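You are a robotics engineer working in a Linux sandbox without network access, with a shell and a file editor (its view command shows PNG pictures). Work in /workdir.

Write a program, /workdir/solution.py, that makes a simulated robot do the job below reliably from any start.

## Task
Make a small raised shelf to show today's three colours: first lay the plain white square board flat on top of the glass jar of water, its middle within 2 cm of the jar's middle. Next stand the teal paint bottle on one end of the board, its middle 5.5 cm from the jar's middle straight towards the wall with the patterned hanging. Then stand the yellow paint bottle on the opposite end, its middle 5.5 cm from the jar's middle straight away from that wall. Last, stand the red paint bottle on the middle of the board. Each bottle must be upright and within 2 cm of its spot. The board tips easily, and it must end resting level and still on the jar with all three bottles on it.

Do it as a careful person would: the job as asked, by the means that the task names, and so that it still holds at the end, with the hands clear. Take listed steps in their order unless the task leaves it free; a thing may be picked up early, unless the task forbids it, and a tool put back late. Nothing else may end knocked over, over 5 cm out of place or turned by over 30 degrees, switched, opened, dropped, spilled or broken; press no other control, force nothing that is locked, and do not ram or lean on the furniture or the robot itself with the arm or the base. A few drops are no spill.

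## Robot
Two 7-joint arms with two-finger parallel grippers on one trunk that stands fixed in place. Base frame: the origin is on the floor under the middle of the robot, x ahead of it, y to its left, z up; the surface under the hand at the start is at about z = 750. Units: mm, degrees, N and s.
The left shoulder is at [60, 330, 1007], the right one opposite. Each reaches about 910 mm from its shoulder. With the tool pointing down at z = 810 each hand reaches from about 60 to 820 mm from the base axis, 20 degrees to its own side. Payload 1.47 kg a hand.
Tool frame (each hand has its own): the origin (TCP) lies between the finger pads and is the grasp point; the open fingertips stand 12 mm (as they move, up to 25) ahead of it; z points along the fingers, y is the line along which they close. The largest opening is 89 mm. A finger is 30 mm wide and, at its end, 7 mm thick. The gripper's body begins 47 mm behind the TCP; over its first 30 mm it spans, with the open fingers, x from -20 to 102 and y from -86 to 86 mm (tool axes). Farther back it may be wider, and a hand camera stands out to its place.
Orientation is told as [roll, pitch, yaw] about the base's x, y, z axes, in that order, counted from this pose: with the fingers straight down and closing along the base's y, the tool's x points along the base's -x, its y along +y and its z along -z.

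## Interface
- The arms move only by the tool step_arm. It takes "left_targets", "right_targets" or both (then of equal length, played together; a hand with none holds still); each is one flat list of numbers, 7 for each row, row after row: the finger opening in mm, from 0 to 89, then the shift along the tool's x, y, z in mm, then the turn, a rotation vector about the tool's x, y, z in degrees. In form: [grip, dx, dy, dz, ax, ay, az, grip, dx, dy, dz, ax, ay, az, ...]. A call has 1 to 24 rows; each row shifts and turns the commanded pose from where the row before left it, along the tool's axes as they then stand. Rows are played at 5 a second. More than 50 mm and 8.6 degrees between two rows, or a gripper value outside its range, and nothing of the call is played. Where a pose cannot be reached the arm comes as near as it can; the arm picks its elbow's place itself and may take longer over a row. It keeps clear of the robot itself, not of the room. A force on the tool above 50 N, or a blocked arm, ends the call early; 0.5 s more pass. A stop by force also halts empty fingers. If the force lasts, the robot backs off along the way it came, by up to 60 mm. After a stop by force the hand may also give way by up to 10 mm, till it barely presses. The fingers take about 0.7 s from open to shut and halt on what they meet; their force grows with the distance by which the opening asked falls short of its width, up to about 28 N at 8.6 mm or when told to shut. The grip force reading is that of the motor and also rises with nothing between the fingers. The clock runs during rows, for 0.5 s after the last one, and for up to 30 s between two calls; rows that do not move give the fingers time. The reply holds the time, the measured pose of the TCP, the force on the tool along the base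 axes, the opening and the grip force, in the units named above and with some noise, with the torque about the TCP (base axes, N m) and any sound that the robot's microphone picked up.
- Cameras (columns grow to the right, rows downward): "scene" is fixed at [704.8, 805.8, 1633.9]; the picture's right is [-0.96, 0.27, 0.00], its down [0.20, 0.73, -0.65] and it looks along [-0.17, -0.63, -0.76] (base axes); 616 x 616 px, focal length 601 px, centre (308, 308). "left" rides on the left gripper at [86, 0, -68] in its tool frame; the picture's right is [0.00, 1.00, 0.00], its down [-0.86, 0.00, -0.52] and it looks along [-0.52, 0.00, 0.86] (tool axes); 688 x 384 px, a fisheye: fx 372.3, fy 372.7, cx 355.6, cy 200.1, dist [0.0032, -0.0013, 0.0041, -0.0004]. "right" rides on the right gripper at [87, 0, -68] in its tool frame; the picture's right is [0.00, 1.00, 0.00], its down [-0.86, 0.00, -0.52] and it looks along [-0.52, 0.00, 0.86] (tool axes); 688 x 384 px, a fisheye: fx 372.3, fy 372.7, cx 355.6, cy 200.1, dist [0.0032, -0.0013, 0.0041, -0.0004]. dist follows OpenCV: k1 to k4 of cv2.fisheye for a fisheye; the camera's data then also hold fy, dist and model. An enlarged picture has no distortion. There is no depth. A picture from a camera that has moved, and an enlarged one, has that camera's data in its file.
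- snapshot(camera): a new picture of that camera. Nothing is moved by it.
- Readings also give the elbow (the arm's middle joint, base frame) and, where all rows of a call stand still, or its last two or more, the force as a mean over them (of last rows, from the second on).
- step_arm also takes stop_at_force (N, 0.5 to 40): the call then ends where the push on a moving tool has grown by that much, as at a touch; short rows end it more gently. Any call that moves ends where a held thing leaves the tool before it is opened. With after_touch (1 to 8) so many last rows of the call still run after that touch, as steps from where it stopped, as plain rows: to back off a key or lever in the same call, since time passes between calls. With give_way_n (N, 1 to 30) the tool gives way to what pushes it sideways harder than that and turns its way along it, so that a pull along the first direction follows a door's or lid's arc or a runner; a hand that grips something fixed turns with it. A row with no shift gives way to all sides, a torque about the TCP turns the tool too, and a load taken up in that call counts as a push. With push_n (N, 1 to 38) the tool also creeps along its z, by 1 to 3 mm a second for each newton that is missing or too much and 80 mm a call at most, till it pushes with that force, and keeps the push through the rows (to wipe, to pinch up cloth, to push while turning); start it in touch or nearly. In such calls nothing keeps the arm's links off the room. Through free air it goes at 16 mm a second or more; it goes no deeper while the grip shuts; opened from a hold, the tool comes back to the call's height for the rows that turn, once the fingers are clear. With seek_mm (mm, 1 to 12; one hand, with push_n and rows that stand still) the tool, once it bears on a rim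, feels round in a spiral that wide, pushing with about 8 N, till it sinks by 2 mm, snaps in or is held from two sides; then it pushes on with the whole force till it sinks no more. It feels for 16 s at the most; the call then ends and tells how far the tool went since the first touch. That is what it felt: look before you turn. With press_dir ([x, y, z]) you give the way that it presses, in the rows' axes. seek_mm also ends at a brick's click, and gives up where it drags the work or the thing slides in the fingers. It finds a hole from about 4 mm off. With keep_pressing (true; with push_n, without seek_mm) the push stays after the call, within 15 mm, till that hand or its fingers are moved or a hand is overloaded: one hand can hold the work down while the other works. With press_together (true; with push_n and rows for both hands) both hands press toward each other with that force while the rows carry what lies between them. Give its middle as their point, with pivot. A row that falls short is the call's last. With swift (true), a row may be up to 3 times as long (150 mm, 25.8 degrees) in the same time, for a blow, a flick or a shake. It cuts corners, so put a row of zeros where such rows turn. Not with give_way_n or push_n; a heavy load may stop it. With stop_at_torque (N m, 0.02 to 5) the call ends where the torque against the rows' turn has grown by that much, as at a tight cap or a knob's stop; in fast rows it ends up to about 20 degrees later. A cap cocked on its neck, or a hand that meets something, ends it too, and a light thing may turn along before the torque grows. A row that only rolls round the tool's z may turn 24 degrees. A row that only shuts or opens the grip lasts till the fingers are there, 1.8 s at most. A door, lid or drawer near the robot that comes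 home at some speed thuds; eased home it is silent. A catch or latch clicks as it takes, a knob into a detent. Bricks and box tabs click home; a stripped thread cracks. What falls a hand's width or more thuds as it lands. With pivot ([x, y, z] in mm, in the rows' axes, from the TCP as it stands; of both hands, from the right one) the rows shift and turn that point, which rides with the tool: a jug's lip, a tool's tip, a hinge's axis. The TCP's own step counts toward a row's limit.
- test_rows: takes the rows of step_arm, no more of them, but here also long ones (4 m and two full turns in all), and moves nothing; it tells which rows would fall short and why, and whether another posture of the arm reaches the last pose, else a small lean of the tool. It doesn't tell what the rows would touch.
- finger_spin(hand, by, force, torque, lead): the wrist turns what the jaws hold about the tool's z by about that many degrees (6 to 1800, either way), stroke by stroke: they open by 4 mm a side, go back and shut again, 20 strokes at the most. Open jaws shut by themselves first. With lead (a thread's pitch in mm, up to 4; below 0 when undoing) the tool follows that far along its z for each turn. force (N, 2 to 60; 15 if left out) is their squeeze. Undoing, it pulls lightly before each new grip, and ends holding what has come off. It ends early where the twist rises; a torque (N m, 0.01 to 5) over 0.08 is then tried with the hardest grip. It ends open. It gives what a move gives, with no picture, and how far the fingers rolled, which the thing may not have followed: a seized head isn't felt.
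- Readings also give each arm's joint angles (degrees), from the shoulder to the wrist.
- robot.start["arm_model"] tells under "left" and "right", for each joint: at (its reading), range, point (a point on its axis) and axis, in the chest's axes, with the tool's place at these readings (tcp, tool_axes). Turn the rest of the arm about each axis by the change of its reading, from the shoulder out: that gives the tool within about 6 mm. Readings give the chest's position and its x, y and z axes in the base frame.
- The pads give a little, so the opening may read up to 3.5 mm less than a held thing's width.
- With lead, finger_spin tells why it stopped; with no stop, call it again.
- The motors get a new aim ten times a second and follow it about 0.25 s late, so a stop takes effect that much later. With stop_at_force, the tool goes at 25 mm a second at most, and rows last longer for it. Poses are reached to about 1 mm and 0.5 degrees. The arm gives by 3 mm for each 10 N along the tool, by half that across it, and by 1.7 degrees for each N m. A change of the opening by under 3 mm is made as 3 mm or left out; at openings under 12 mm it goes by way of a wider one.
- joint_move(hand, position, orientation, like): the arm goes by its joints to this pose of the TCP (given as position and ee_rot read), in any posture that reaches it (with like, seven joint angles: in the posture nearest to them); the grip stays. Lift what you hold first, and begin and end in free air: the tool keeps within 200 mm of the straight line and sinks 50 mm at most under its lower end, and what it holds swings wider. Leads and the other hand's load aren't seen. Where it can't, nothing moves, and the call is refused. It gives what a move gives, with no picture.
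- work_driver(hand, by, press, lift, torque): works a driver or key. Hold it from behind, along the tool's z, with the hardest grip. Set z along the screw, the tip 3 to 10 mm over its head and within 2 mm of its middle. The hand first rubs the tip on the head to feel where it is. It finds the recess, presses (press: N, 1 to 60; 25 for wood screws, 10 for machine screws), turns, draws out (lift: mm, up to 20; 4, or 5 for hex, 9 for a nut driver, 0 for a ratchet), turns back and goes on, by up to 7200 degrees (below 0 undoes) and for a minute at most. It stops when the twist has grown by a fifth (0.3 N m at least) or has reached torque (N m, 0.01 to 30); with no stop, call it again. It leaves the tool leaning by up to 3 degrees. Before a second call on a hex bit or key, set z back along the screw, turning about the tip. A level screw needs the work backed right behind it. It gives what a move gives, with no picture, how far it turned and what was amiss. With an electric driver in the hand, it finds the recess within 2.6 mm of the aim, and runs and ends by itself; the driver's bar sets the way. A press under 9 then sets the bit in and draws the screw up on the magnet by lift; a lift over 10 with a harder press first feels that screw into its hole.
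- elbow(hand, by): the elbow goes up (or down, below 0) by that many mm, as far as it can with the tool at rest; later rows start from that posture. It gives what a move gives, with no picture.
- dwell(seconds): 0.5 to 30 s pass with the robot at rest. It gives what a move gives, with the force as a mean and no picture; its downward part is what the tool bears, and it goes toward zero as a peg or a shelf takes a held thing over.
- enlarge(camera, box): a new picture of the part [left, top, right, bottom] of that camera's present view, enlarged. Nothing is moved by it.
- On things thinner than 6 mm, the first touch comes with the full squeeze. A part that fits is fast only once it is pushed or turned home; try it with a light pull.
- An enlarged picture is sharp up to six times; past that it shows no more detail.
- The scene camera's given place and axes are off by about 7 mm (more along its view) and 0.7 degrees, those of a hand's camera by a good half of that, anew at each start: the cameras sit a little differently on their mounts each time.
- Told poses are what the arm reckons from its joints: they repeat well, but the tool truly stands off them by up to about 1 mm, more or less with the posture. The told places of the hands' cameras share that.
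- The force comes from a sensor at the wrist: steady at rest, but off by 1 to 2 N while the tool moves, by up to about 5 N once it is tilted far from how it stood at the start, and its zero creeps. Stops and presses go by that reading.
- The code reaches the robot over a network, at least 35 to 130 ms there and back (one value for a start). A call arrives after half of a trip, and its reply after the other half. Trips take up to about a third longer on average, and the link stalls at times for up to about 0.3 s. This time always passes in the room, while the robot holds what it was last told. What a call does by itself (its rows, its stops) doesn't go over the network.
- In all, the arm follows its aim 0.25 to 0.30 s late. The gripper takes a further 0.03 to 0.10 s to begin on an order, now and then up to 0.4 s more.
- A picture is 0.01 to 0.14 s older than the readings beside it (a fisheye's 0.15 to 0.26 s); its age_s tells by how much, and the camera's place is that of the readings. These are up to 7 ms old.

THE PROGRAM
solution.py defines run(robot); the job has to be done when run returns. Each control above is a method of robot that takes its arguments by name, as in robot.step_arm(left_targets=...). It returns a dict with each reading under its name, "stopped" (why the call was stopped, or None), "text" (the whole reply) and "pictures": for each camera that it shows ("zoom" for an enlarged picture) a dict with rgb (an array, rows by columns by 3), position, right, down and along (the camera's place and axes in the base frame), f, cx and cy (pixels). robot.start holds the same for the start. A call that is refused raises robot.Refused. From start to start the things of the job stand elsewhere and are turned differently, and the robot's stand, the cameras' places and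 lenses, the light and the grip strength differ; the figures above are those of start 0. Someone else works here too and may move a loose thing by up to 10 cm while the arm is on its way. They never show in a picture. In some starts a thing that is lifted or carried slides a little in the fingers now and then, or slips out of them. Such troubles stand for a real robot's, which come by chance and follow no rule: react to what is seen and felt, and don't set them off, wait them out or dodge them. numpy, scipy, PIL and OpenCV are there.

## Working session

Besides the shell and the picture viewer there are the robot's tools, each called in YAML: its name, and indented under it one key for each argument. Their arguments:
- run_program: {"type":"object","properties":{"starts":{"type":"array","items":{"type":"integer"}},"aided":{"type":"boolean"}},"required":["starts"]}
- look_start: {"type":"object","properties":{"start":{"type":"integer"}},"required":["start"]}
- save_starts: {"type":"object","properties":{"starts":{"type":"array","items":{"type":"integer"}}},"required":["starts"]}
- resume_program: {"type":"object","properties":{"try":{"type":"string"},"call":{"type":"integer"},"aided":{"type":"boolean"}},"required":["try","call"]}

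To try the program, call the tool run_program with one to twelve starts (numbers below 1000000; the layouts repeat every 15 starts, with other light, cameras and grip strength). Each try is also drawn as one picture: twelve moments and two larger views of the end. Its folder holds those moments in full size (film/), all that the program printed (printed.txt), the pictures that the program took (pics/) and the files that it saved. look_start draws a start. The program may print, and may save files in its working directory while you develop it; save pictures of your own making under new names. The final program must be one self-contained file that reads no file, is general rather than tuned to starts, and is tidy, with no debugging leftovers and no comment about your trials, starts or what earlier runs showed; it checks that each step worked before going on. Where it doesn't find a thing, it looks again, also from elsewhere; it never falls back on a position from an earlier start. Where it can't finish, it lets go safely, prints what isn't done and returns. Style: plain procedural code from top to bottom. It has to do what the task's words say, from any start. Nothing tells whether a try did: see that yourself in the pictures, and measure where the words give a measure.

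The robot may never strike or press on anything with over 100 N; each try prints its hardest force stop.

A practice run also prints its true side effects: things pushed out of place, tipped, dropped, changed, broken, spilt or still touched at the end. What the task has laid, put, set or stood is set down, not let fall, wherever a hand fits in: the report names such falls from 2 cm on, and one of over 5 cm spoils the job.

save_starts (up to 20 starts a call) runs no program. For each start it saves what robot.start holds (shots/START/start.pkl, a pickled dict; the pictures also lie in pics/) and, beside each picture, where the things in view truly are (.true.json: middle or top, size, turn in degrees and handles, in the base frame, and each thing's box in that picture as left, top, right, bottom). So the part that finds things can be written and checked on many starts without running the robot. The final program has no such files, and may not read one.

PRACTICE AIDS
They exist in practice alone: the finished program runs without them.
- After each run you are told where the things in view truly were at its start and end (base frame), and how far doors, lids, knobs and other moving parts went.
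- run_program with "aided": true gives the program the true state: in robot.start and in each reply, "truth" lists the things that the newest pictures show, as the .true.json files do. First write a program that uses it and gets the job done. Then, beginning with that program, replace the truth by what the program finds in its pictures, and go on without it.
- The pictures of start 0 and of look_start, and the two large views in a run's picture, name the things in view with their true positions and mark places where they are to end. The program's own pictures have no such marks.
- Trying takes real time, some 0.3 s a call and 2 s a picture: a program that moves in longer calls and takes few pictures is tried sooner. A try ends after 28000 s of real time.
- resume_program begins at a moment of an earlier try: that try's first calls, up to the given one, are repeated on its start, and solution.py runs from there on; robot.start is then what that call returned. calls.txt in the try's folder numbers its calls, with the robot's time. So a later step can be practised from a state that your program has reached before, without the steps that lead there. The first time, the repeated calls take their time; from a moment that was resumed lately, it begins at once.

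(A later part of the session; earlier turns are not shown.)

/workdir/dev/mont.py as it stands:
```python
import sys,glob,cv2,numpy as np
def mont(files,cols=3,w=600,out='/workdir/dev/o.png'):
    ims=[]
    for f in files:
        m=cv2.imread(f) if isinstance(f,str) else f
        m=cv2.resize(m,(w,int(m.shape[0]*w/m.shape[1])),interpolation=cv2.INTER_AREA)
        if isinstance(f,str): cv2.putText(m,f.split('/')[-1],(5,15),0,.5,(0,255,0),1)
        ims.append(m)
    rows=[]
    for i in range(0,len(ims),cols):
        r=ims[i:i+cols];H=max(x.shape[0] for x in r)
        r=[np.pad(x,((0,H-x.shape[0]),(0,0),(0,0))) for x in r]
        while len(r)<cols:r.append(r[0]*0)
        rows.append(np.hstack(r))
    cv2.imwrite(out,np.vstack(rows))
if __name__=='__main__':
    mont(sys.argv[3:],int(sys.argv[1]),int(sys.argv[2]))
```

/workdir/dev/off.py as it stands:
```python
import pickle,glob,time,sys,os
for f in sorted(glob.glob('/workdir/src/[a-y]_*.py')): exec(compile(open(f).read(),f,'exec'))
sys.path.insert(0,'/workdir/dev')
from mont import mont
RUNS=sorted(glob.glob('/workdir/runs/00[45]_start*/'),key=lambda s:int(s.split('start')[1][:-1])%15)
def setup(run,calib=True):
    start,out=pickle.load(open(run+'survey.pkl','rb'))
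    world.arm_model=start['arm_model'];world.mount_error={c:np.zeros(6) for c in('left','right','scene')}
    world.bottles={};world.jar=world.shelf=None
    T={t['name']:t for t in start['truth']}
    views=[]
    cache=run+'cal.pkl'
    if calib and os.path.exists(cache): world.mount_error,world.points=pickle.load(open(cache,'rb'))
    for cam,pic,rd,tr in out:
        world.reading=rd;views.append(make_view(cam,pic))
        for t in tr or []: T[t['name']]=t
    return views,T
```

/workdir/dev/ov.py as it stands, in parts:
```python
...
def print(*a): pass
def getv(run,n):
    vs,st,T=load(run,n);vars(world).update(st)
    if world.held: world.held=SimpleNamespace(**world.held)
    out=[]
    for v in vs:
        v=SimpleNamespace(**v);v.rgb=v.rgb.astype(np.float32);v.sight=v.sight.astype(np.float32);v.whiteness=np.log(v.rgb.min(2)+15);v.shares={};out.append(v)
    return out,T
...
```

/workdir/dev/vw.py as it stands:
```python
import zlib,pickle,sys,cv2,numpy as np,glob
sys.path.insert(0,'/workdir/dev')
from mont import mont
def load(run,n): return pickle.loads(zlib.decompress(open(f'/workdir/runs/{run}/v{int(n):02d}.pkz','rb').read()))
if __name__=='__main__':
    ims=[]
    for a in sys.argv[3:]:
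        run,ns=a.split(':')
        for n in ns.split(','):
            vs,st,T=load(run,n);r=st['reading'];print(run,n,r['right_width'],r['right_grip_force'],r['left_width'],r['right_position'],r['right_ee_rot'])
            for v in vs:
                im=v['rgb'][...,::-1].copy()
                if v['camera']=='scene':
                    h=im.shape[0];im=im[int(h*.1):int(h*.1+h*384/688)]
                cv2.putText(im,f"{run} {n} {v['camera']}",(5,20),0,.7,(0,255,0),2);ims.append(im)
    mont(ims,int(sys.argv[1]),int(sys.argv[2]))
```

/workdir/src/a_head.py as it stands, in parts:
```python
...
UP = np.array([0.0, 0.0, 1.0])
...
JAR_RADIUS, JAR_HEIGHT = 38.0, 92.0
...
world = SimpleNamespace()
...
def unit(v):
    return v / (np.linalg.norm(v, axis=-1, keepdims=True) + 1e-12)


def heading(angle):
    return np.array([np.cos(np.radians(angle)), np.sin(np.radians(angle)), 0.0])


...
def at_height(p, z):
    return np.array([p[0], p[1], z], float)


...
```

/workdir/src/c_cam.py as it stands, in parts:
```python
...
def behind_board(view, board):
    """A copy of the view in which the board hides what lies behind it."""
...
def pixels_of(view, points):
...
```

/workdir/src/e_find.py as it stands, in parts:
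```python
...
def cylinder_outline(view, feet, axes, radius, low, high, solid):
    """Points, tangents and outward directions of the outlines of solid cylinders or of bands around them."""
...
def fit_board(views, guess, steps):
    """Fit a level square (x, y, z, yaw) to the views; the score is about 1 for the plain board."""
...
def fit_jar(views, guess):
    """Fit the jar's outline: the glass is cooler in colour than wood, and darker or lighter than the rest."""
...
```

```bash
cd /workdir; f(){ grep -v '^   plan\|^enter' runs/010_start$1/log.txt | cut -c1-190; }; echo "--- 4"; f 4 | head -50; echo '--- 6'; f 6 | grep -v 'err \(teal\|yel\|red\)\|felt\|confirm' | head -120
```

```text
--- 4
wall 1372.0 1510 [ 11. 296.]
corner 0.301 1.21
board 1.05 [705.2 170.8 752.  -16. ]
jar [0.89, 0.55, 0.38, 0.36]
teal 0.54 [ 749.4 -365.7  799.     0.     0. ]
yellow 0.6 [ 728.1 -432.1  799.     0.     0. ]
red 0.68 [ 653.7 -358.6  799.     0.     0. ]
   err board [-0.8 -1.2  0. ] 0 t0 jar [-1.  -1.1] t [ 0.4 -0.7  0. ] y [ 1.1 -0.1  0. ] r [0.7 0.4 0. ]
== board 57.9
pinches []
slide paths 61 pinches [((5.6), 'left', ([ 35., 265.])), ((5.6), 'left', ([ 35., 265.])), ((5.7), 'left', ([ 35., 255.]))]
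slide [167. 255.] [167. 255.] [ 35. 265.] 0 1.242680400357386
  views 1 call 48 t 93.5 real 215 ['scene', 'left']
board 1.13 [705.2 170.8 752.  -16. ]
jar [0.89, 0.6, 0.33, 0.13]
   err board [-0.8 -1.2  0. ] 0 t0 jar [-1.1 -2.7] t [ 0.4 -0.7  0. ] y [ 1.1 -0.1  0. ] r [0.7 0.4 0. ]
  felt -0.3 [-0.3, -0.2, 0.5]
slid None [0.8, -1.2, 2.8]
   truth board [706.0, 172.0, 752.0] -> [620.0, 271.0, 752.0] tilt 0 call 58
  views 2 call 59 t 116.7 real 233 ['scene', 'left']
board 1.15 [620.1 270.5 752.  -16.8]
   err board [ 0.1 -0.5  0. ] 0 t0 jar [-1.1 -2.7] t [ 0.4 -0.7  0. ] y [ 1.1 -0.1  0. ] r [0.7 0.4 0. ]
== board 119.2
pinches [((4.3), 'left'), ((4.6), 'left'), ((5.1), 'left'), ((5.4), 'left')]
  views 3 call 66 t 127.1 real 242 ['scene', 'left']
board 1.1 [619.3 269.7 752.   73.2]
jar [0.47, 0.1]
Trying again: the jar was not found.
board 0.99 [620.  270.  752.   73.2]
jar [0.86, 0.49, 0.39, 0.37]
teal 0.72 [ 749.1 -365.1  799.     0.     0. ]
yellow 0.58 [ 728.1 -431.9  799.     0.     0. ]
red 0.76 [ 653.  -358.3  799.     0.     0. ]
   err board [ 0. -1.  0.] 0 t0 jar [-0.4 -0.6] t [ 0.1 -0.1  0. ] y [1.1 0.1 0. ] r [0.  0.7 0. ]
== board 191.2
pinches [((4.0), 'left'), ((4.4), 'left'), ((4.9), 'left'), ((5.3), 'left')]
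  views 4 call 121 t 215.4 real 328 ['scene', 'left']
board 1.1 [620.  270.  752.   73.2]
jar [0.48, 0.11]
Trying again: the jar was not found.
board 0.97 [620.  270.  752.   73.2]
jar [0.86, 0.49, 0.41, 0.39]
teal 0.69 [ 749.1 -365.7  799.     0.     0. ]
yellow 0.61 [ 727.5 -431.9  799.     0.     0. ]
red 0.78 [ 653.  -358.9  799.     0.     0. ]
   err board [ 0. -1.  0.] 0 t0 jar [-1.  -1.5] t [ 0.1 -0.7  0. ] y [0.5 0.1 0. ] r [0.  0.1 0. ]
== board 278.6
pinches [((4.0), 'left'), ((4.4), 'left'), ((4.9), 'left'), ((5.3), 'left')]
  views 5 call 176 t 304.1 real 417 ['scene', 'left']
board 1.1 [620.  270.  752.   73.2]
--- 6
wall 1550.0 1679 [ 11. 231.]
corner 0.291 1.35
board 1.11 [714. 266. 752.  44.]
jar [0.95, 0.47, 0.34, 0.3]
teal 0.47 [ 786.9 -402.6  799.     0.     0. ]
yellow 0.68 [ 765.1 -468.5  799.     0.     0. ]
red 0.75 [ 691.5 -395.   799.     0.     0. ]
   err board [-2. -1.  0.] 0 t0 jar [-0.5 -1.1] t [ 2.9 -2.6  0. ] y [ 3.1 -1.5  0. ] r [ 3.5 -1.   0. ]
== board 50.1
pinches []
slide paths 50 pinches [((5.4), 'left', ([ 35., 320.])), ((5.4), 'left', ([ 35., 265.])), ((5.5), 'left', ([ 35., 330.]))]
slide [ 57. 330.] [ 57. 330.] [ 35. 320.] -29 1.3620331249034272
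  views 1 call 48 t 85.1 real 213 ['scene', 'left']
board 1.14 [714.8 266.  752.   44. ]
   err board [-1.2 -1.   0. ] 0 t0 jar [-0.5 -1.1] t [ 2.9 -2.6  0. ] y [ 3.1 -1.5  0. ] r [ 3.5 -1.   0. ]
slid None [1.4, 0.1, 3.5]
   truth board [716.0, 267.0, 752.0] -> [694.0, 280.0, 752.0] tilt 0 call 58
  views 2 call 59 t 106.3 real 230 ['scene', 'left']
board 1.15 [692.9 278.9 752.   41.2]
jar [1.1, 0.17, 0.15, 0.08]
   err board [-1.1 -1.1  0. ] 0 t0 jar [-1.6 -3.1] t [ 2.9 -2.6  0. ] y [ 3.1 -1.5  0. ] r [ 3.5 -1.   0. ]
== board 109.1
pinches [((4.3), 'left'), ((4.4), 'left'), ((4.9), 'left'), ((4.9), 'left')]
  views 3 call 66 t 117.2 real 240 ['scene', 'left']
board 1.13 [692.9 278.9 752.   41.2]
jar [1.1, 0.25, 0.13, 0.1]
   err board [-1.1 -1.1  0. ] 0 t0 jar [-1.1 -2.6] t [ 2.9 -2.6  0. ] y [ 3.1 -1.5  0. ] r [ 3.5 -1.   0. ]
   truth board [694.0, 280.0, 752.0] -> [710.0, 5.0, 875.0] tilt 0 call 75
  views 4 call 77 t 138.2 real 259 ['scene', 'left', 'right']
held board 0.71 [ 9.9  0.9  0.  -0.8]
jar [0.75, 0.32, 0.21, 0.18]
   err board [7.9 0.8 0.2] -1 t0 jar [-1.2 -0.8] t [ 2.9 -2.6  0. ] y [ 3.1 -1.5  0. ] r [ 3.5 -1.   0. ]
   truth board [710.0, 5.0, 875.0] -> [700.0, 5.0, 844.0] tilt 0 call 81
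  views 5 call 83 t 144.3 real 268 ['scene', 'left', 'right']
held board 0.74 [-2.1  2.1  0.   0.7]
jar [0.78, 0.25, 0.23, 0.2]
   err board [6.3 2.6 0.6] -1 t0 jar [3.  2.1] t [ 2.9 -2.6  0. ] y [ 3.1 -1.5  0. ] r [ 3.5 -1.   0. ]
  views 6 call 90 t 152.2 real 276 ['scene', 'left', 'right']
shelf 0.64 [-7.2 -4.5 -0.6 -0.5]
== board 157.7
pinches []
slide paths 0 pinches []
Trying again: there is no clear way to slide the board to an edge.
board 0.87 [701.2   3.2 844.   91.2]
jar [0.96, 0.3, 0.28, 0.21]
teal 0.65 [ 786.6 -402.   799.     0.     0. ]
yellow 0.65 [ 765.4 -468.5  799.     0.     0. ]
red 0.67 [ 691.2 -394.6  799.     0.     0. ]
   err board [ 1.2 -0.8  0. ] 0 t0 jar [ 0.1 -0.8] t [ 2.6 -2.   0. ] y [ 3.4 -1.5  0. ] r [ 3.2 -0.6  0. ]
== teal 212.2
   err board [ 1.2 -0.8  0. ] 0 t0 jar [ 0.1 -0.8] t [-1.8  0.6  0. ] y [ 3.4 -1.5  0. ] r [ 3.2 -0.6  0. ]
   err board [ 1.2 -0.8  0. ] 0 t0 jar [ 0.1 -0.8] t [-2.8  0.   0. ] y [ 3.4 -1.5  0. ] r [ 3.2 -0.6  0. ]
grip 28.7 73 40 246.8
   truth teal [784.0, -400.0, 793.0] -> [750.0, -30.0, 942.0] tilt 1 call 155
  views 7 call 157 t 257.2 real 371 ['scene', 'left', 'right']
in hand teal 0.84 [-12.4  76.3  -1.6   2.8]
shelf 0.81 [-3.  -1.5  0.  -0.5]
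   truth teal [750.0, -30.0, 942.0] -> [746.0, -30.0, 899.0] tilt 0 call 160
  views 8 call 162 t 263.5 real 381 ['scene', 'left', 'right']
in hand teal 0.73 [-10.4  77.8   2.2   4. ]
shelf 0.75 [0. 0. 0. 0.]
   truth teal [746.0, -30.0, 899.0] -> [746.0, -29.0, 889.0] tilt 0 call 170
  views 9 call 171 t 279.1 real 397 ['scene', 'left']
shelf 0.78 [ 0.  -0.6  0.   0. ]
teal 0.7 [744.5 -33.6 895.    0.    0. ]
   err board [-1.8 -2.9  0. ] -1 t0 jar [ 0.1 -0.8] y [ 3.4 -1.5  0. ] r [ 3.2 -0.6  0. ] t [-1.5 -4.6  0. ]
== yellow 283.4
   err board [-1.8 -2.9  0. ] -1 t0 jar [ 0.1 -0.8] y [ 0.8 -2.9  0. ] r [ 3.2 -0.6  0. ] t [-1.5 -4.6  0. ]
   err board [-1.8 -2.9  0. ] -1 t0 jar [ 0.1 -0.8] y [ 1.2 -2.5  0. ] r [ 3.2 -0.6  0. ] t [-1.5 -4.6  0. ]
grip 30.0 73 40 307.2
   truth yellow [762.0, -467.0, 793.0] -> [673.0, 45.0, 1045.0] tilt 0 call 188
  views 10 call 190 t 318.2 real 435 ['scene', 'left', 'right']
in hand yellow 0.67 [-10.6  71.5  -0.6   1.7]
shelf 0.75 [0.9 1.5 0.  1.2]
   truth yellow [673.0, 46.0, 1045.0] -> [668.0, 44.0, 898.0] tilt 0 call 193
  views 11 call 195 t 328.8 real 448 ['scene', 'left', 'right']
in hand yellow 0.62 [-10.4  73.9   0.2   6.5]
shelf 0.77 [-0.6  0.   0.   0. ]
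   truth yellow [668.0, 44.0, 898.0] -> [670.0, 45.0, 889.0] tilt 0 call 204
  views 12 call 205 t 345.3 real 463 ['scene', 'left']
shelf 0.66 [ 0.9 -1.5  0.   0.8]
teal 0.72 [744.5 -33.5 895.    0.    0. ]
yellow 0.69 [668.2  41.4 895.    0.    0. ]
   err board [-0.6 -2.9  0. ] 2 t0 jar [ 0.1 -0.8] r [ 3.2 -0.6  0. ] t [-0.5 -3.5  0. ] y [-1.8 -3.6  0. ]
== red 349.2
   err board [-0.6 -2.9  0. ] 2 t0 jar [ 0.1 -0.8] r [-3.   1.2  0. ] t [-0.5 -3.5  0. ] y [-1.8 -3.6  0. ]
   err board [-0.6 -2.9  0. ] 2 t0 jar [ 0.1 -0.8] r [-2.8  1.2  0. ] t [-0.5 -3.5  0. ] y [-1.8 -3.6  0. ]
grip 30.4 99 40 376.2
   truth red [688.0, -394.0, 793.0] -> [710.0, 8.0, 1017.0] tilt 3 call 222
  views 13 call 224 t 385.6 real 521 ['scene', 'left', 'right']
in hand red 0.85 [-6.5 98.8  0.   1.7]
shelf 0.71 [-0.6  0.9  0.  -0.5]
   truth red [710.0, 8.0, 1017.0] -> [706.0, 8.0, 898.0] tilt 3 call 227
  views 14 call 229 t 395.4 real 532 ['scene', 'left', 'right']
in hand red 0.7 [ -7.7 100.6  -0.8   5.2]
shelf 0.65 [-0.9  0.   0.  -1.2]
   truth red [706.0, 8.0, 898.0] -> [708.0, 11.0, 889.0] tilt 0 call 237
  views 15 call 239 t 411.2 real 547 ['scene', 'left', 'right']
shelf 0.45 [ 2.1 -1.2  0.   1.8]
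Trying again: the board does not lie level on the jar.
board 0.64 [ 114.  -248.8  844.    38.8]
jar [0.34, 0.17, 0.13, 0.12]
Looking again: the jar was not found.
board 0.6 None
Looking again: the board was not found.
board 0.6 None
Looking again: the board was not found.
Giving up: the things could not be found from anywhere.
Not done: board.
```

```bash
cd /workdir && python3 dev/vw.py 3 520 010_start6:4,5,15 010_start4:3 
```

```text
010_start6 4 88.8 0.1 4.0 [504.7, 5.2, 983.0] [-0.1, -28.9, 0.1]
010_start6 5 88.8 0.1 4.0 [504.7, 5.2, 983.1] [-0.1, -28.9, 0.1]
010_start6 15 43.2 0.1 88.8 [349.9, -420.2, 1090.4] [-7.1, 7.0, 119.6]
010_start4 3 89.0 0.2 36.5 [349.8, -420.0, 1090.1] [10.1, 0.0, -105.0]
```

View /workdir/dev/o.png

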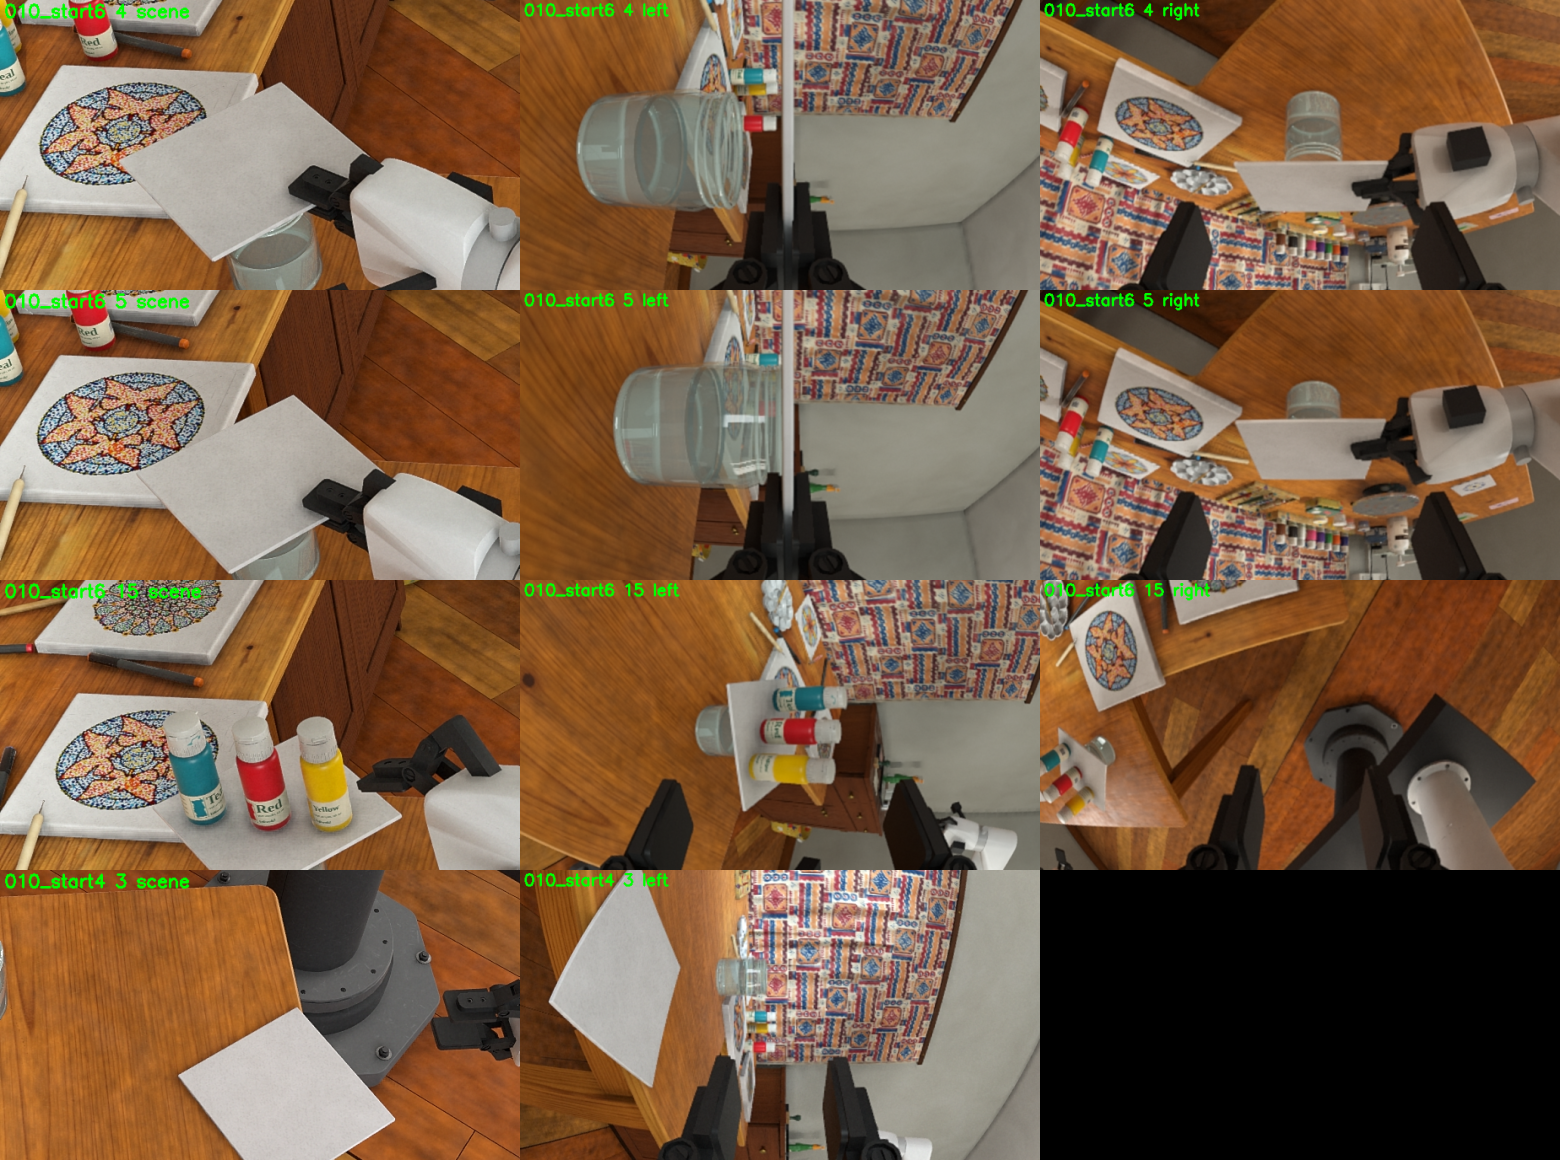

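```bash
cd /workdir && f(){ grep -v '^   plan\|^enter' runs/010_start$1/log.txt | cut -c1-190; }; echo "--- 7"; f 7 | grep -A14 -B14 'Trying' ; echo '--- 9'; f 9 | sed -n '/== teal/,$p' | head -24
```

```text
--- 7
  views 2 call 59 t 115.4 real 214 ['scene', 'left']
board 1.13 [666.9 306.  752.  -36. ]
jar [1.07, 0.39, 0.23, 0.15]
   err board [1.9 1.  0. ] 0 t0 jar [0.8 1.5] t [1.4 0.9 0. ] y [1.9 1.1 0. ] r [1.4 1.  0. ]
== board 118.4
pinches [((4.8), 'left'), ((4.8), 'left'), ((5.1), 'left'), ((5.1), 'left')]
  views 3 call 66 t 125.5 real 224 ['scene', 'left']
board 1.13 [666.1 306.  752.  -36. ]
jar [1.09, 0.36, 0.25, 0.24]
   err board [1.1 1.  0. ] 0 t0 jar [ 0.8 -0.6] t [1.4 0.9 0. ] y [1.9 1.1 0. ] r [1.4 1.  0. ]
   truth board [665.0, 305.0, 752.0] -> [522.0, 158.0, 875.0] tilt 0 call 75
  views 4 call 77 t 146.6 real 243 ['scene', 'left', 'right']
held board 0.87 [-5.1 -4.5  0.  -3.2]
jar [0.36, 0.32, 0.26, 0.18]
Trying again: the jar was not found.
  felt -0.5 [-0.2, -0.6, 0.3]
   truth board [522.0, 158.0, 875.0] -> [660.0, 300.0, 752.0] tilt 0 call 88
board 1.02 [662.  302.  752.   50.8]
jar [0.82, 0.46, 0.35, 0.33]
teal 0.55 [ 786.  -329.7  799.     0.     0. ]
yellow 0.62 [ 764.1 -395.9  799.     0.     0. ]
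red 0.78 [ 689.4 -323.   799.     0.     0. ]
   err board [2. 2. 0.] -0 t0 jar [ 0.3 -0.1] t [2.  0.3 0. ] y [2.1 1.1 0. ] r [1.4 1.  0. ]
== board 224.4
pinches [((4.8), 'left'), ((5.0), 'left'), ((5.7), 'left'), ((5.7), 'left')]
  views 5 call 137 t 247.4 real 336 ['scene', 'left']
board 1.14 [661.2 301.2 752.  -39.2]
jar [1.08, 0.35, 0.26, 0.23]
   err board [1.2 1.2 0. ] -0 t0 jar [1.3 1.5] t [2.  0.3 0. ] y [2.1 1.1 0. ] r [1.4 1.  0. ]
--
   truth yellow [486.0, 205.0, 899.0] -> [490.0, 206.0, 889.0] tilt 0 call 228
  views 14 call 229 t 416.2 real 506 ['scene', 'left']
shelf 0.86 [ 0.6 -0.6  0.   0. ]
teal 0.78 [564.  127.6 895.    0.    0. ]
yellow 0.69 [490.9 206.4 895.    0.    0. ]
   err board [2.1 0.5 0. ] 0 t0 jar [0.7 0.5] r [1.4 1.  0. ] t [1.  0.6 0. ] y [0.9 0.4 0. ]
== red 420.1
confirm red 0.92 [-0.8  0.2  0. ]
   err board [2.1 0.5 0. ] 0 t0 jar [0.7 0.5] r [0.6 1.2 0. ] t [1.  0.6 0. ] y [0.9 0.4 0. ]
confirm red 1.0 [-0.4  0.   0. ]
   err board [2.1 0.5 0. ] 0 t0 jar [0.7 0.5] r [1. 1. 0.] t [1.  0.6 0. ] y [0.9 0.4 0. ]
grip 30.4 99 40 445.2
   STOP 241 stopped in row 6 (right hand): the held thing left the tool; the commanded pose is now the measured one
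carry stopped stopped in row 6 (right hand): the held thing left the tool; the commanded pose is now the measured one 0.0 [ 686.7 -319.5  970.8] 446.9
Trying again: the red bottle slipped out of the fingers.
   truth red [688.0, -324.0, 793.0] -> [689.0, -328.0, 793.0] tilt 0 call 247
board 0.75 [527.2 164.  844.   30. ]
jar [0.92, 0.27, 0.25, 0.07]
teal 0.55 [566.  128.9 895.    0.    0. ]
yellow 0.45 [492.7 208.  895.    0.    0. ]
red 0.8 [ 691.5 -329.1  799.     0.     0. ]
   err board [1.2 0.  0. ] 0 t0 jar [1.2 0.1] t [3.  1.9 0. ] y [2.7 2.  0. ] r [ 2.5 -1.1  0. ]
== red 509.0
confirm red 0.91 [-1.8  0.8  0. ]
   err board [1.2 0.  0. ] 0 t0 jar [1.2 0.1] t [3.  1.9 0. ] y [2.7 2.  0. ] r [ 0.7 -0.3  0. ]
confirm red 0.99 [-2.2  0.6  0. ]
   err board [1.2 0.  0. ] 0 t0 jar [1.2 0.1] t [3.  1.9 0. ] y [2.7 2.  0. ] r [ 0.3 -0.5  0. ]
grip 28.1 99 40 549.9
   truth red [689.0, -328.0, 793.0] -> [526.0, 167.0, 1018.0] tilt 1 call 308
--- 9
== teal 173.3
confirm teal 1.56 [-3.2 -0.4  0. ]
   err board [-1.4  3.6  0. ] -0 t0 jar [-0.3  1.6] t [0.2 0.1 0. ] y [ 1.5 -0.5  0. ] r [3.1 0.5 0. ]
confirm teal 1.38 [-3.2 -0.6  0. ]
   err board [-1.4  3.6  0. ] -0 t0 jar [-0.3  1.6] t [ 0.2 -0.1  0. ] y [ 1.5 -0.5  0. ] r [3.1 0.5 0. ]
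grip 30.4 70 55 198.3
   STOP 104 stopped in row 7 (right hand): the held thing left the tool; the commanded pose is now the measured one
carry stopped stopped in row 7 (right hand): the held thing left the tool; the commanded pose is now the measured one 0.0 [ 828.8 -320.8  952.2] 200.1
Trying again: the teal bottle slipped out of the fingers.
   truth teal [837.0, -329.0, 793.0] -> [897.0, -294.0, 768.0] tilt 88 call 110
board 0.9 [ 311.2 -162.   844.    41.2]
jar [1.04, 0.13, 0.12, 0.11]
teal 0.52 [ 902.5 -292.4  767.2    2.7   95.5]
yellow 0.59 [ 872.4 -389.4  799.     0.     0. ]
red 0.73 [ 768.1 -392.5  799.     0.     0. ]
   err board [0.2 1.  0. ] 0 t0 jar [0.2 1.5] t [-0.5  1.3 -0.2] y [3.4 2.6 0. ] r [3.1 0.5 0. ]
== teal 267.4
Trying again: no hand can move the teal bottle.
board 0.85 [ 311.2 -162.   844.    40.8]
jar [1.06, 0.11, 0.11]
teal 0.51 [ 902.7 -292.4  767.2    2.7   96. ]
yellow 0.63 [ 872.7 -390.   799.     0.     0. ]
red 0.73 [ 768.1 -392.5  799.     0.     0. ]
   err board [0.2 1.  0. ] -0 t0 jar [0.8 1.5] t [-0.3  1.3 -0.1] y [3.7 2.  0. ] r [3.1 0.5 0. ]
```

```bash
cd /workdir && cat >> dev/ov.py <<'EOF'
def crop2(v,c,boards=(),jars=(),half=130):
    p=pixels_of(v,c[None])[0];r=int(half*v.focal[0]/np.linalg.norm(c-v.eye));k=240/r
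    M=np.array([[k,0,240-k*p[0]],[0,k,240-k*p[1]]])
    src=v.rgb*np.where(v.sight>3000,1,.6)[...,None]
    im=cv2.warpAffine(src.astype(np.uint8),M,(480,480))[...,::-1].copy()
    def dots(P,col):
        for q in pixels_of(v,P): cv2.circle(im,tuple((M@[*q,1]).round().astype(int).tolist()),1,col,-1)
    for b,col in boards:
        dots(np.array([b[:3]+2*UP+75*heading(b[3]+s)+a*heading(b[3]+s+90) for s in range(0,360,90) for a in np.linspace(-75,75,16)]),col)
    for j,col in jars: dots(cylinder_outline(v,j[None],UP[None],JAR_RADIUS,1,91,True)[0][0],col)
    cv2.putText(im,v.camera,(5,15),0,.5,(0,255,0),1)
    return im
def tboard(T): return np.r_[T['board']['centre'],T['board']['yaw']]
def tjar(T): return at_height(T['jar']['centre'],750)
EOF
cat > dev/t14.py <<'EOF'
exec(open('/workdir/dev/ov.py').read())
ims=[]
for run,n in (('010_start6',4),('010_start7',4),('010_start6',15)):
    vs,T=getv(run,n);b=tboard(T);j=tjar(T)
    s,f=fit_board(vs,b,(6,6,0,5));sj,fj=fit_jar([behind_board(v,b) for v in vs],j)
    builtins.print(run,n,round(s,2),f-b,[round(fit_board([v],b,(0,0,0,0))[0],2) for v in vs],'jar',round(sj,2),fj-j,[(round(fit_jar([behind_board(v,b)],j)[0],2)) for v in vs],world.mount_error)
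    ims+=[crop2(v,b[:3]-30*UP,[(b,(0,255,0)),(f,(0,0,255))],[(j,(0,255,0)),(fj,(0,0,255))]) for v in vs]
mont(ims,3,480)
EOF
python3 dev/t14.py
```

```text
010_start6 4 0.71 [ 8.7  0.9  0.  -1.8] [np.float64(0.75), np.float64(0.0), np.float64(0.52)] jar 0.76 [-1.2 -0.6  0. ] [np.float64(0.46), np.float64(0.85), np.float64(1.06)] {'left': array([ 0.6,  0.6, -4.9, -0.1,  0. , -0.1]), 'right': array([ 2.1,  2.9,  2.5, -0.1, -0.5,  0.1]), 'scene': array([ 3.3,  5.8, -9.4, -0.2, -0.5,  0.4])}
010_start7 4 0.87 [0.9 0.9 0.  0. ] [np.float64(1.03), np.float64(0.0), np.float64(0.78)] jar 0.99 [0.9 0.  0. ] [np.float64(0.51), np.float64(0.98), np.float64(1.02)] {'left': array([ 1. ,  0.3,  4.7,  0.1,  0. , -0.4]), 'right': array([ 0.1, -1.1, -6.5, -0.1, -0.5, -0.2]), 'scene': array([-9.1,  2.4,  8.1, -0.2, -0.4,  0.4])}
010_start6 15 0.44 [ 0.  -3.   0.   1.8] [np.float64(0.5), np.float64(0.59), np.float64(0.17)] jar 0.92 [-1.5 -3.   0. ] [np.float64(0.44), np.float64(1.16), np.float64(0.73)] {'left': array([ 0.6,  0.6, -4.9, -0.1,  0. , -0.1]), 'right': array([ 2.1,  2.9,  2.5, -0.1, -0.5,  0.1]), 'scene': array([ 3.3,  5.8, -9.4, -0.2, -0.5,  0.4])}
```

View /workdir/dev/o.png

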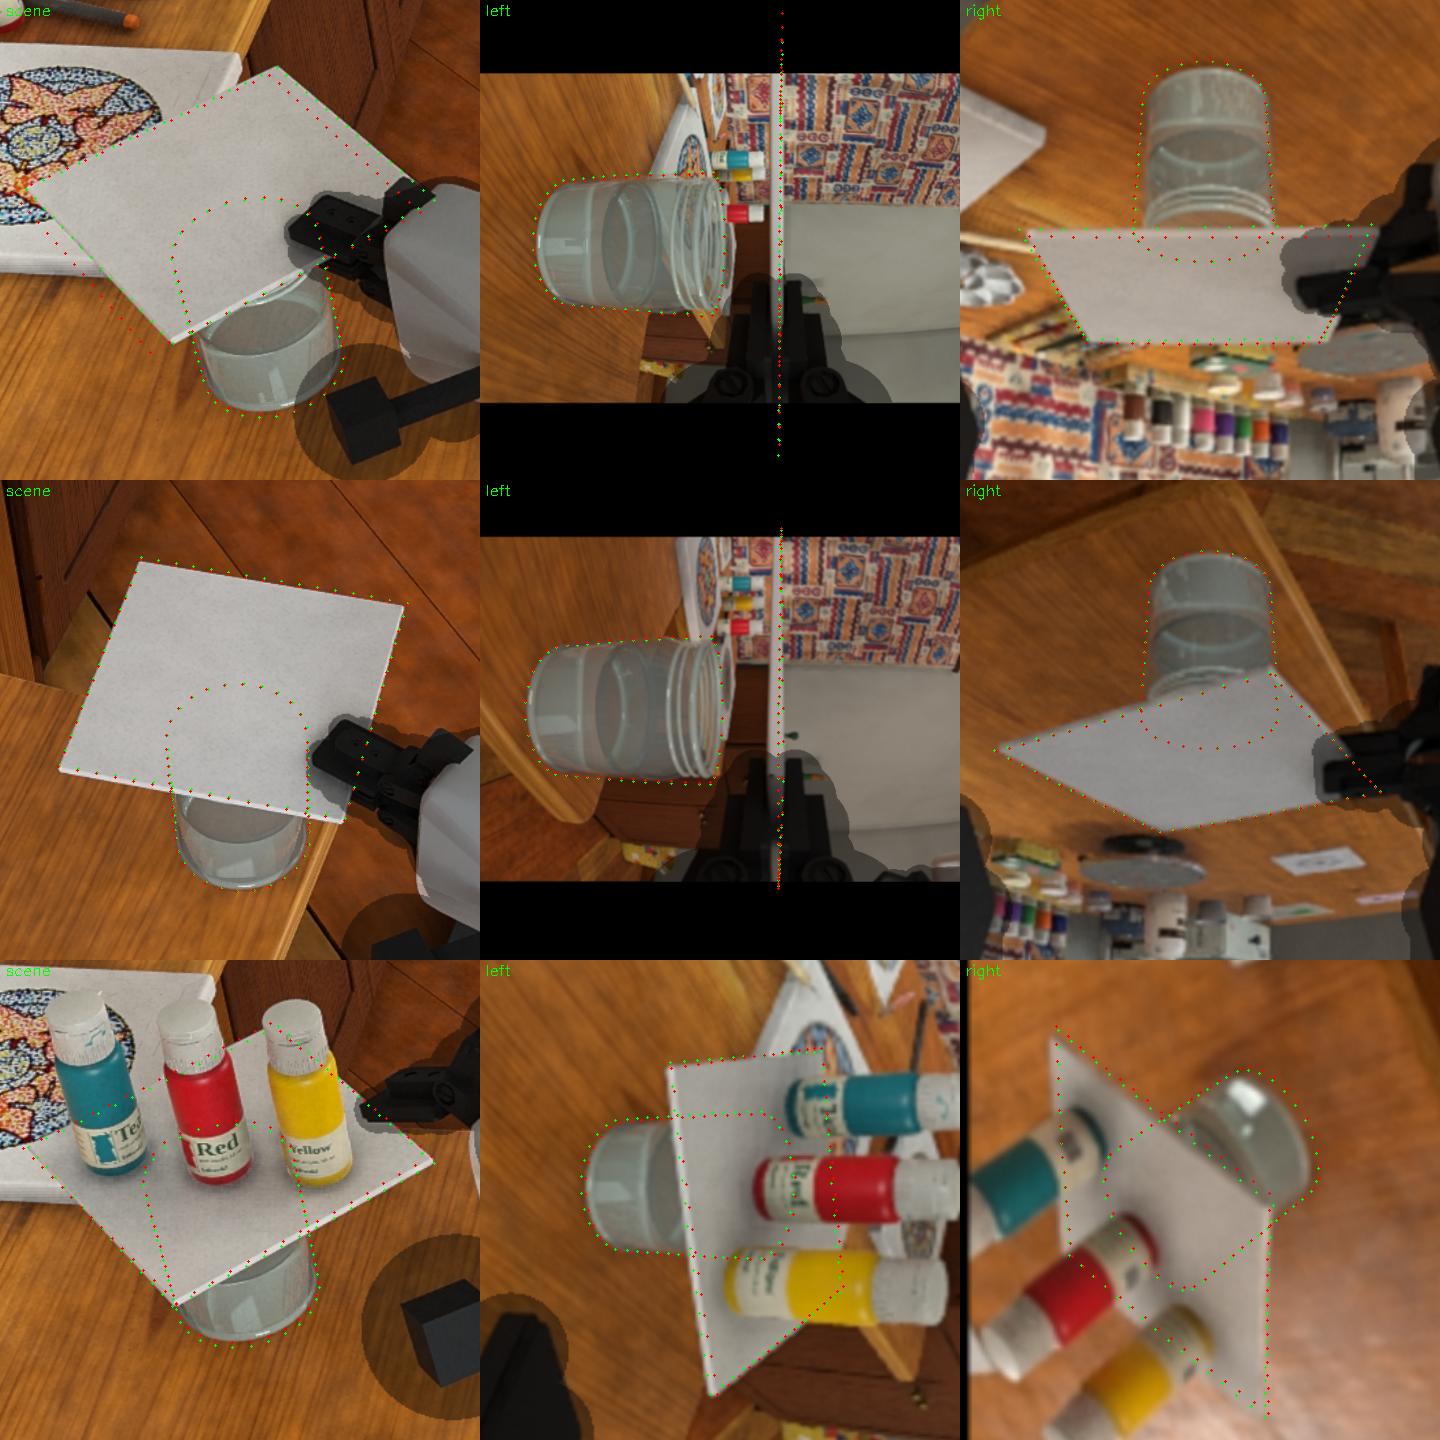

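```bash
cd /workdir && cat > dev/t15.py <<'EOF'
exec(open('/workdir/dev/ov.py').read())
np.set_printoptions(precision=2)
vs,T=getv('010_start6',4);b=tboard(T)
_oc=outline_contrast
def outline_contrast(view,*a):
    r=_oc(view,*a)
    if a[-1]==3 and len(r[0])==1: builtins.print(view.camera,'step',r[0].reshape(4,14).mean(1),'w',r[1].reshape(4,14).mean(1), unit(view.eye-a[1])[...,2].reshape(4,14).mean(1))
    return r
fit_board([vs[2]],b,(0,0,0,0))
fit_board([vs[0]],b,(0,0,0,0))
builtins.print(b)
EOF
python3 dev/t15.py | uniq
```

```text
right step [0.32 0.04 0.04 0.52] w [1.   0.36 1.   0.88] [0.31 0.37 0.47 0.36]
scene step [0.36 0.13 0.56 0.33] w [0.42 0.24 0.39 0.42] [0.65 0.67 0.62 0.61]
[710.   5. 875.   2.]
```

```bash
cd /workdir && cat > dev/t16.py <<'EOF'
from vw import load
for run in ('009_start1','009_start2','009_start3'):
    print(run,[(load(run,n)[1]['reading']['right_wrist_force'][2]) for n in range(6,15)],[(load(run,n)[1]['reading']['left_wrist_force'][2]) for n in range(3,6)])
EOF
cd dev && python3 t16.py; cd ..; python3 - <<'EOF'
import json,glob
seen={}
for g in sorted(glob.glob('/workdir/shots/8/pics/*.true.json'))+sorted(glob.glob('/workdir/shots/*/pics/*.true.json')):
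    s=g.split('/')[3]
    if s not in('8','9','5'): continue
    d=json.load(open(g))
    for t in d if isinstance(d,list) else d.get('things',[]):
        if t['name'] not in seen and 'size' in t: seen[t['name']]=(s,t['centre'],t['size'],t['yaw'],t.get('foot_top_z'))
for k,v in sorted(seen.items(),key=lambda kv:kv[1][1][1]): print(k,*v)
EOF
```

```text
009_start1 [-0.6, -0.2, 0.2, -0.2, 0.0, 0.5, -0.2, -0.2, 0.4] [1.2, 0.5, 0.7]
009_start2 [0.0, -0.1, 0.5, 0.0, -0.5, 0.5, -0.2, -0.2, 0.3] [1.2, 0.1, 0.6]
009_start3 [-0.7, -0.5, 0.0, -0.8, -0.5, 0.2, -0.3, 0.0, 0.4] [-0.6, -1.2, -0.5]
rose window painting 9 [768.0, -532.0, 758.0] [196.0, 203.0, 15.0] -93.0 [750.0, 765.0]
orange-tipped pen cap 8 [789.0, -423.0, 755.0] [11.0, 14.0, 38.0] 164.0 [750.0, 761.0]
orange-tipped pen 8 [735.0, -409.0, 755.0] [10.0, 11.0, 134.0] 164.0 [750.0, 760.0]
red paint bottle 8 [765.0, -393.0, 793.0] [33.0, 33.0, 86.0] 156.0 [750.0, 836.0]
red paint bottle cap 8 [765.0, -393.0, 832.0] [28.0, 28.0, 19.0] 156.0 [823.0, 842.0]
yellow paint bottle 8 [869.0, -392.0, 793.0] [33.0, 33.0, 86.0] -133.0 [750.0, 836.0]
yellow paint bottle cap 9 [869.0, -392.0, 832.0] [28.0, 28.0, 19.0] -133.0 [823.0, 842.0]
teal paint bottle 8 [837.0, -329.0, 793.0] [33.0, 33.0, 86.0] -172.0 [750.0, 836.0]
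teal paint bottle cap 8 [837.0, -329.0, 832.0] [28.0, 28.0, 19.0] -172.0 [823.0, 842.0]
butterfly painting 8 [687.0, -253.0, 758.0] [200.0, 203.0, 15.0] -90.0 [750.0, 765.0]
blue-tipped pen cap 9 [820.0, -247.0, 755.0] [11.0, 13.0, 38.0] 105.0 [750.0, 761.0]
rinse jar 8 [521.0, -10.0, 796.0] [76.0, 76.0, 92.0] -90.0 [750.0, 842.0]
practice canvas board 8 [323.0, 304.0, 752.0] [150.0, 150.0, 4.0] 5.0 [750.0, 754.0]
banding wheel 8 [635.0, 320.0, 765.0] [120.0, 120.0, 30.0] -90.0 [750.0, 780.0]
black-tipped pen cap 8 [756.0, 348.0, 755.0] [11.0, 14.0, 38.0] 84.0 [750.0, 761.0]
```

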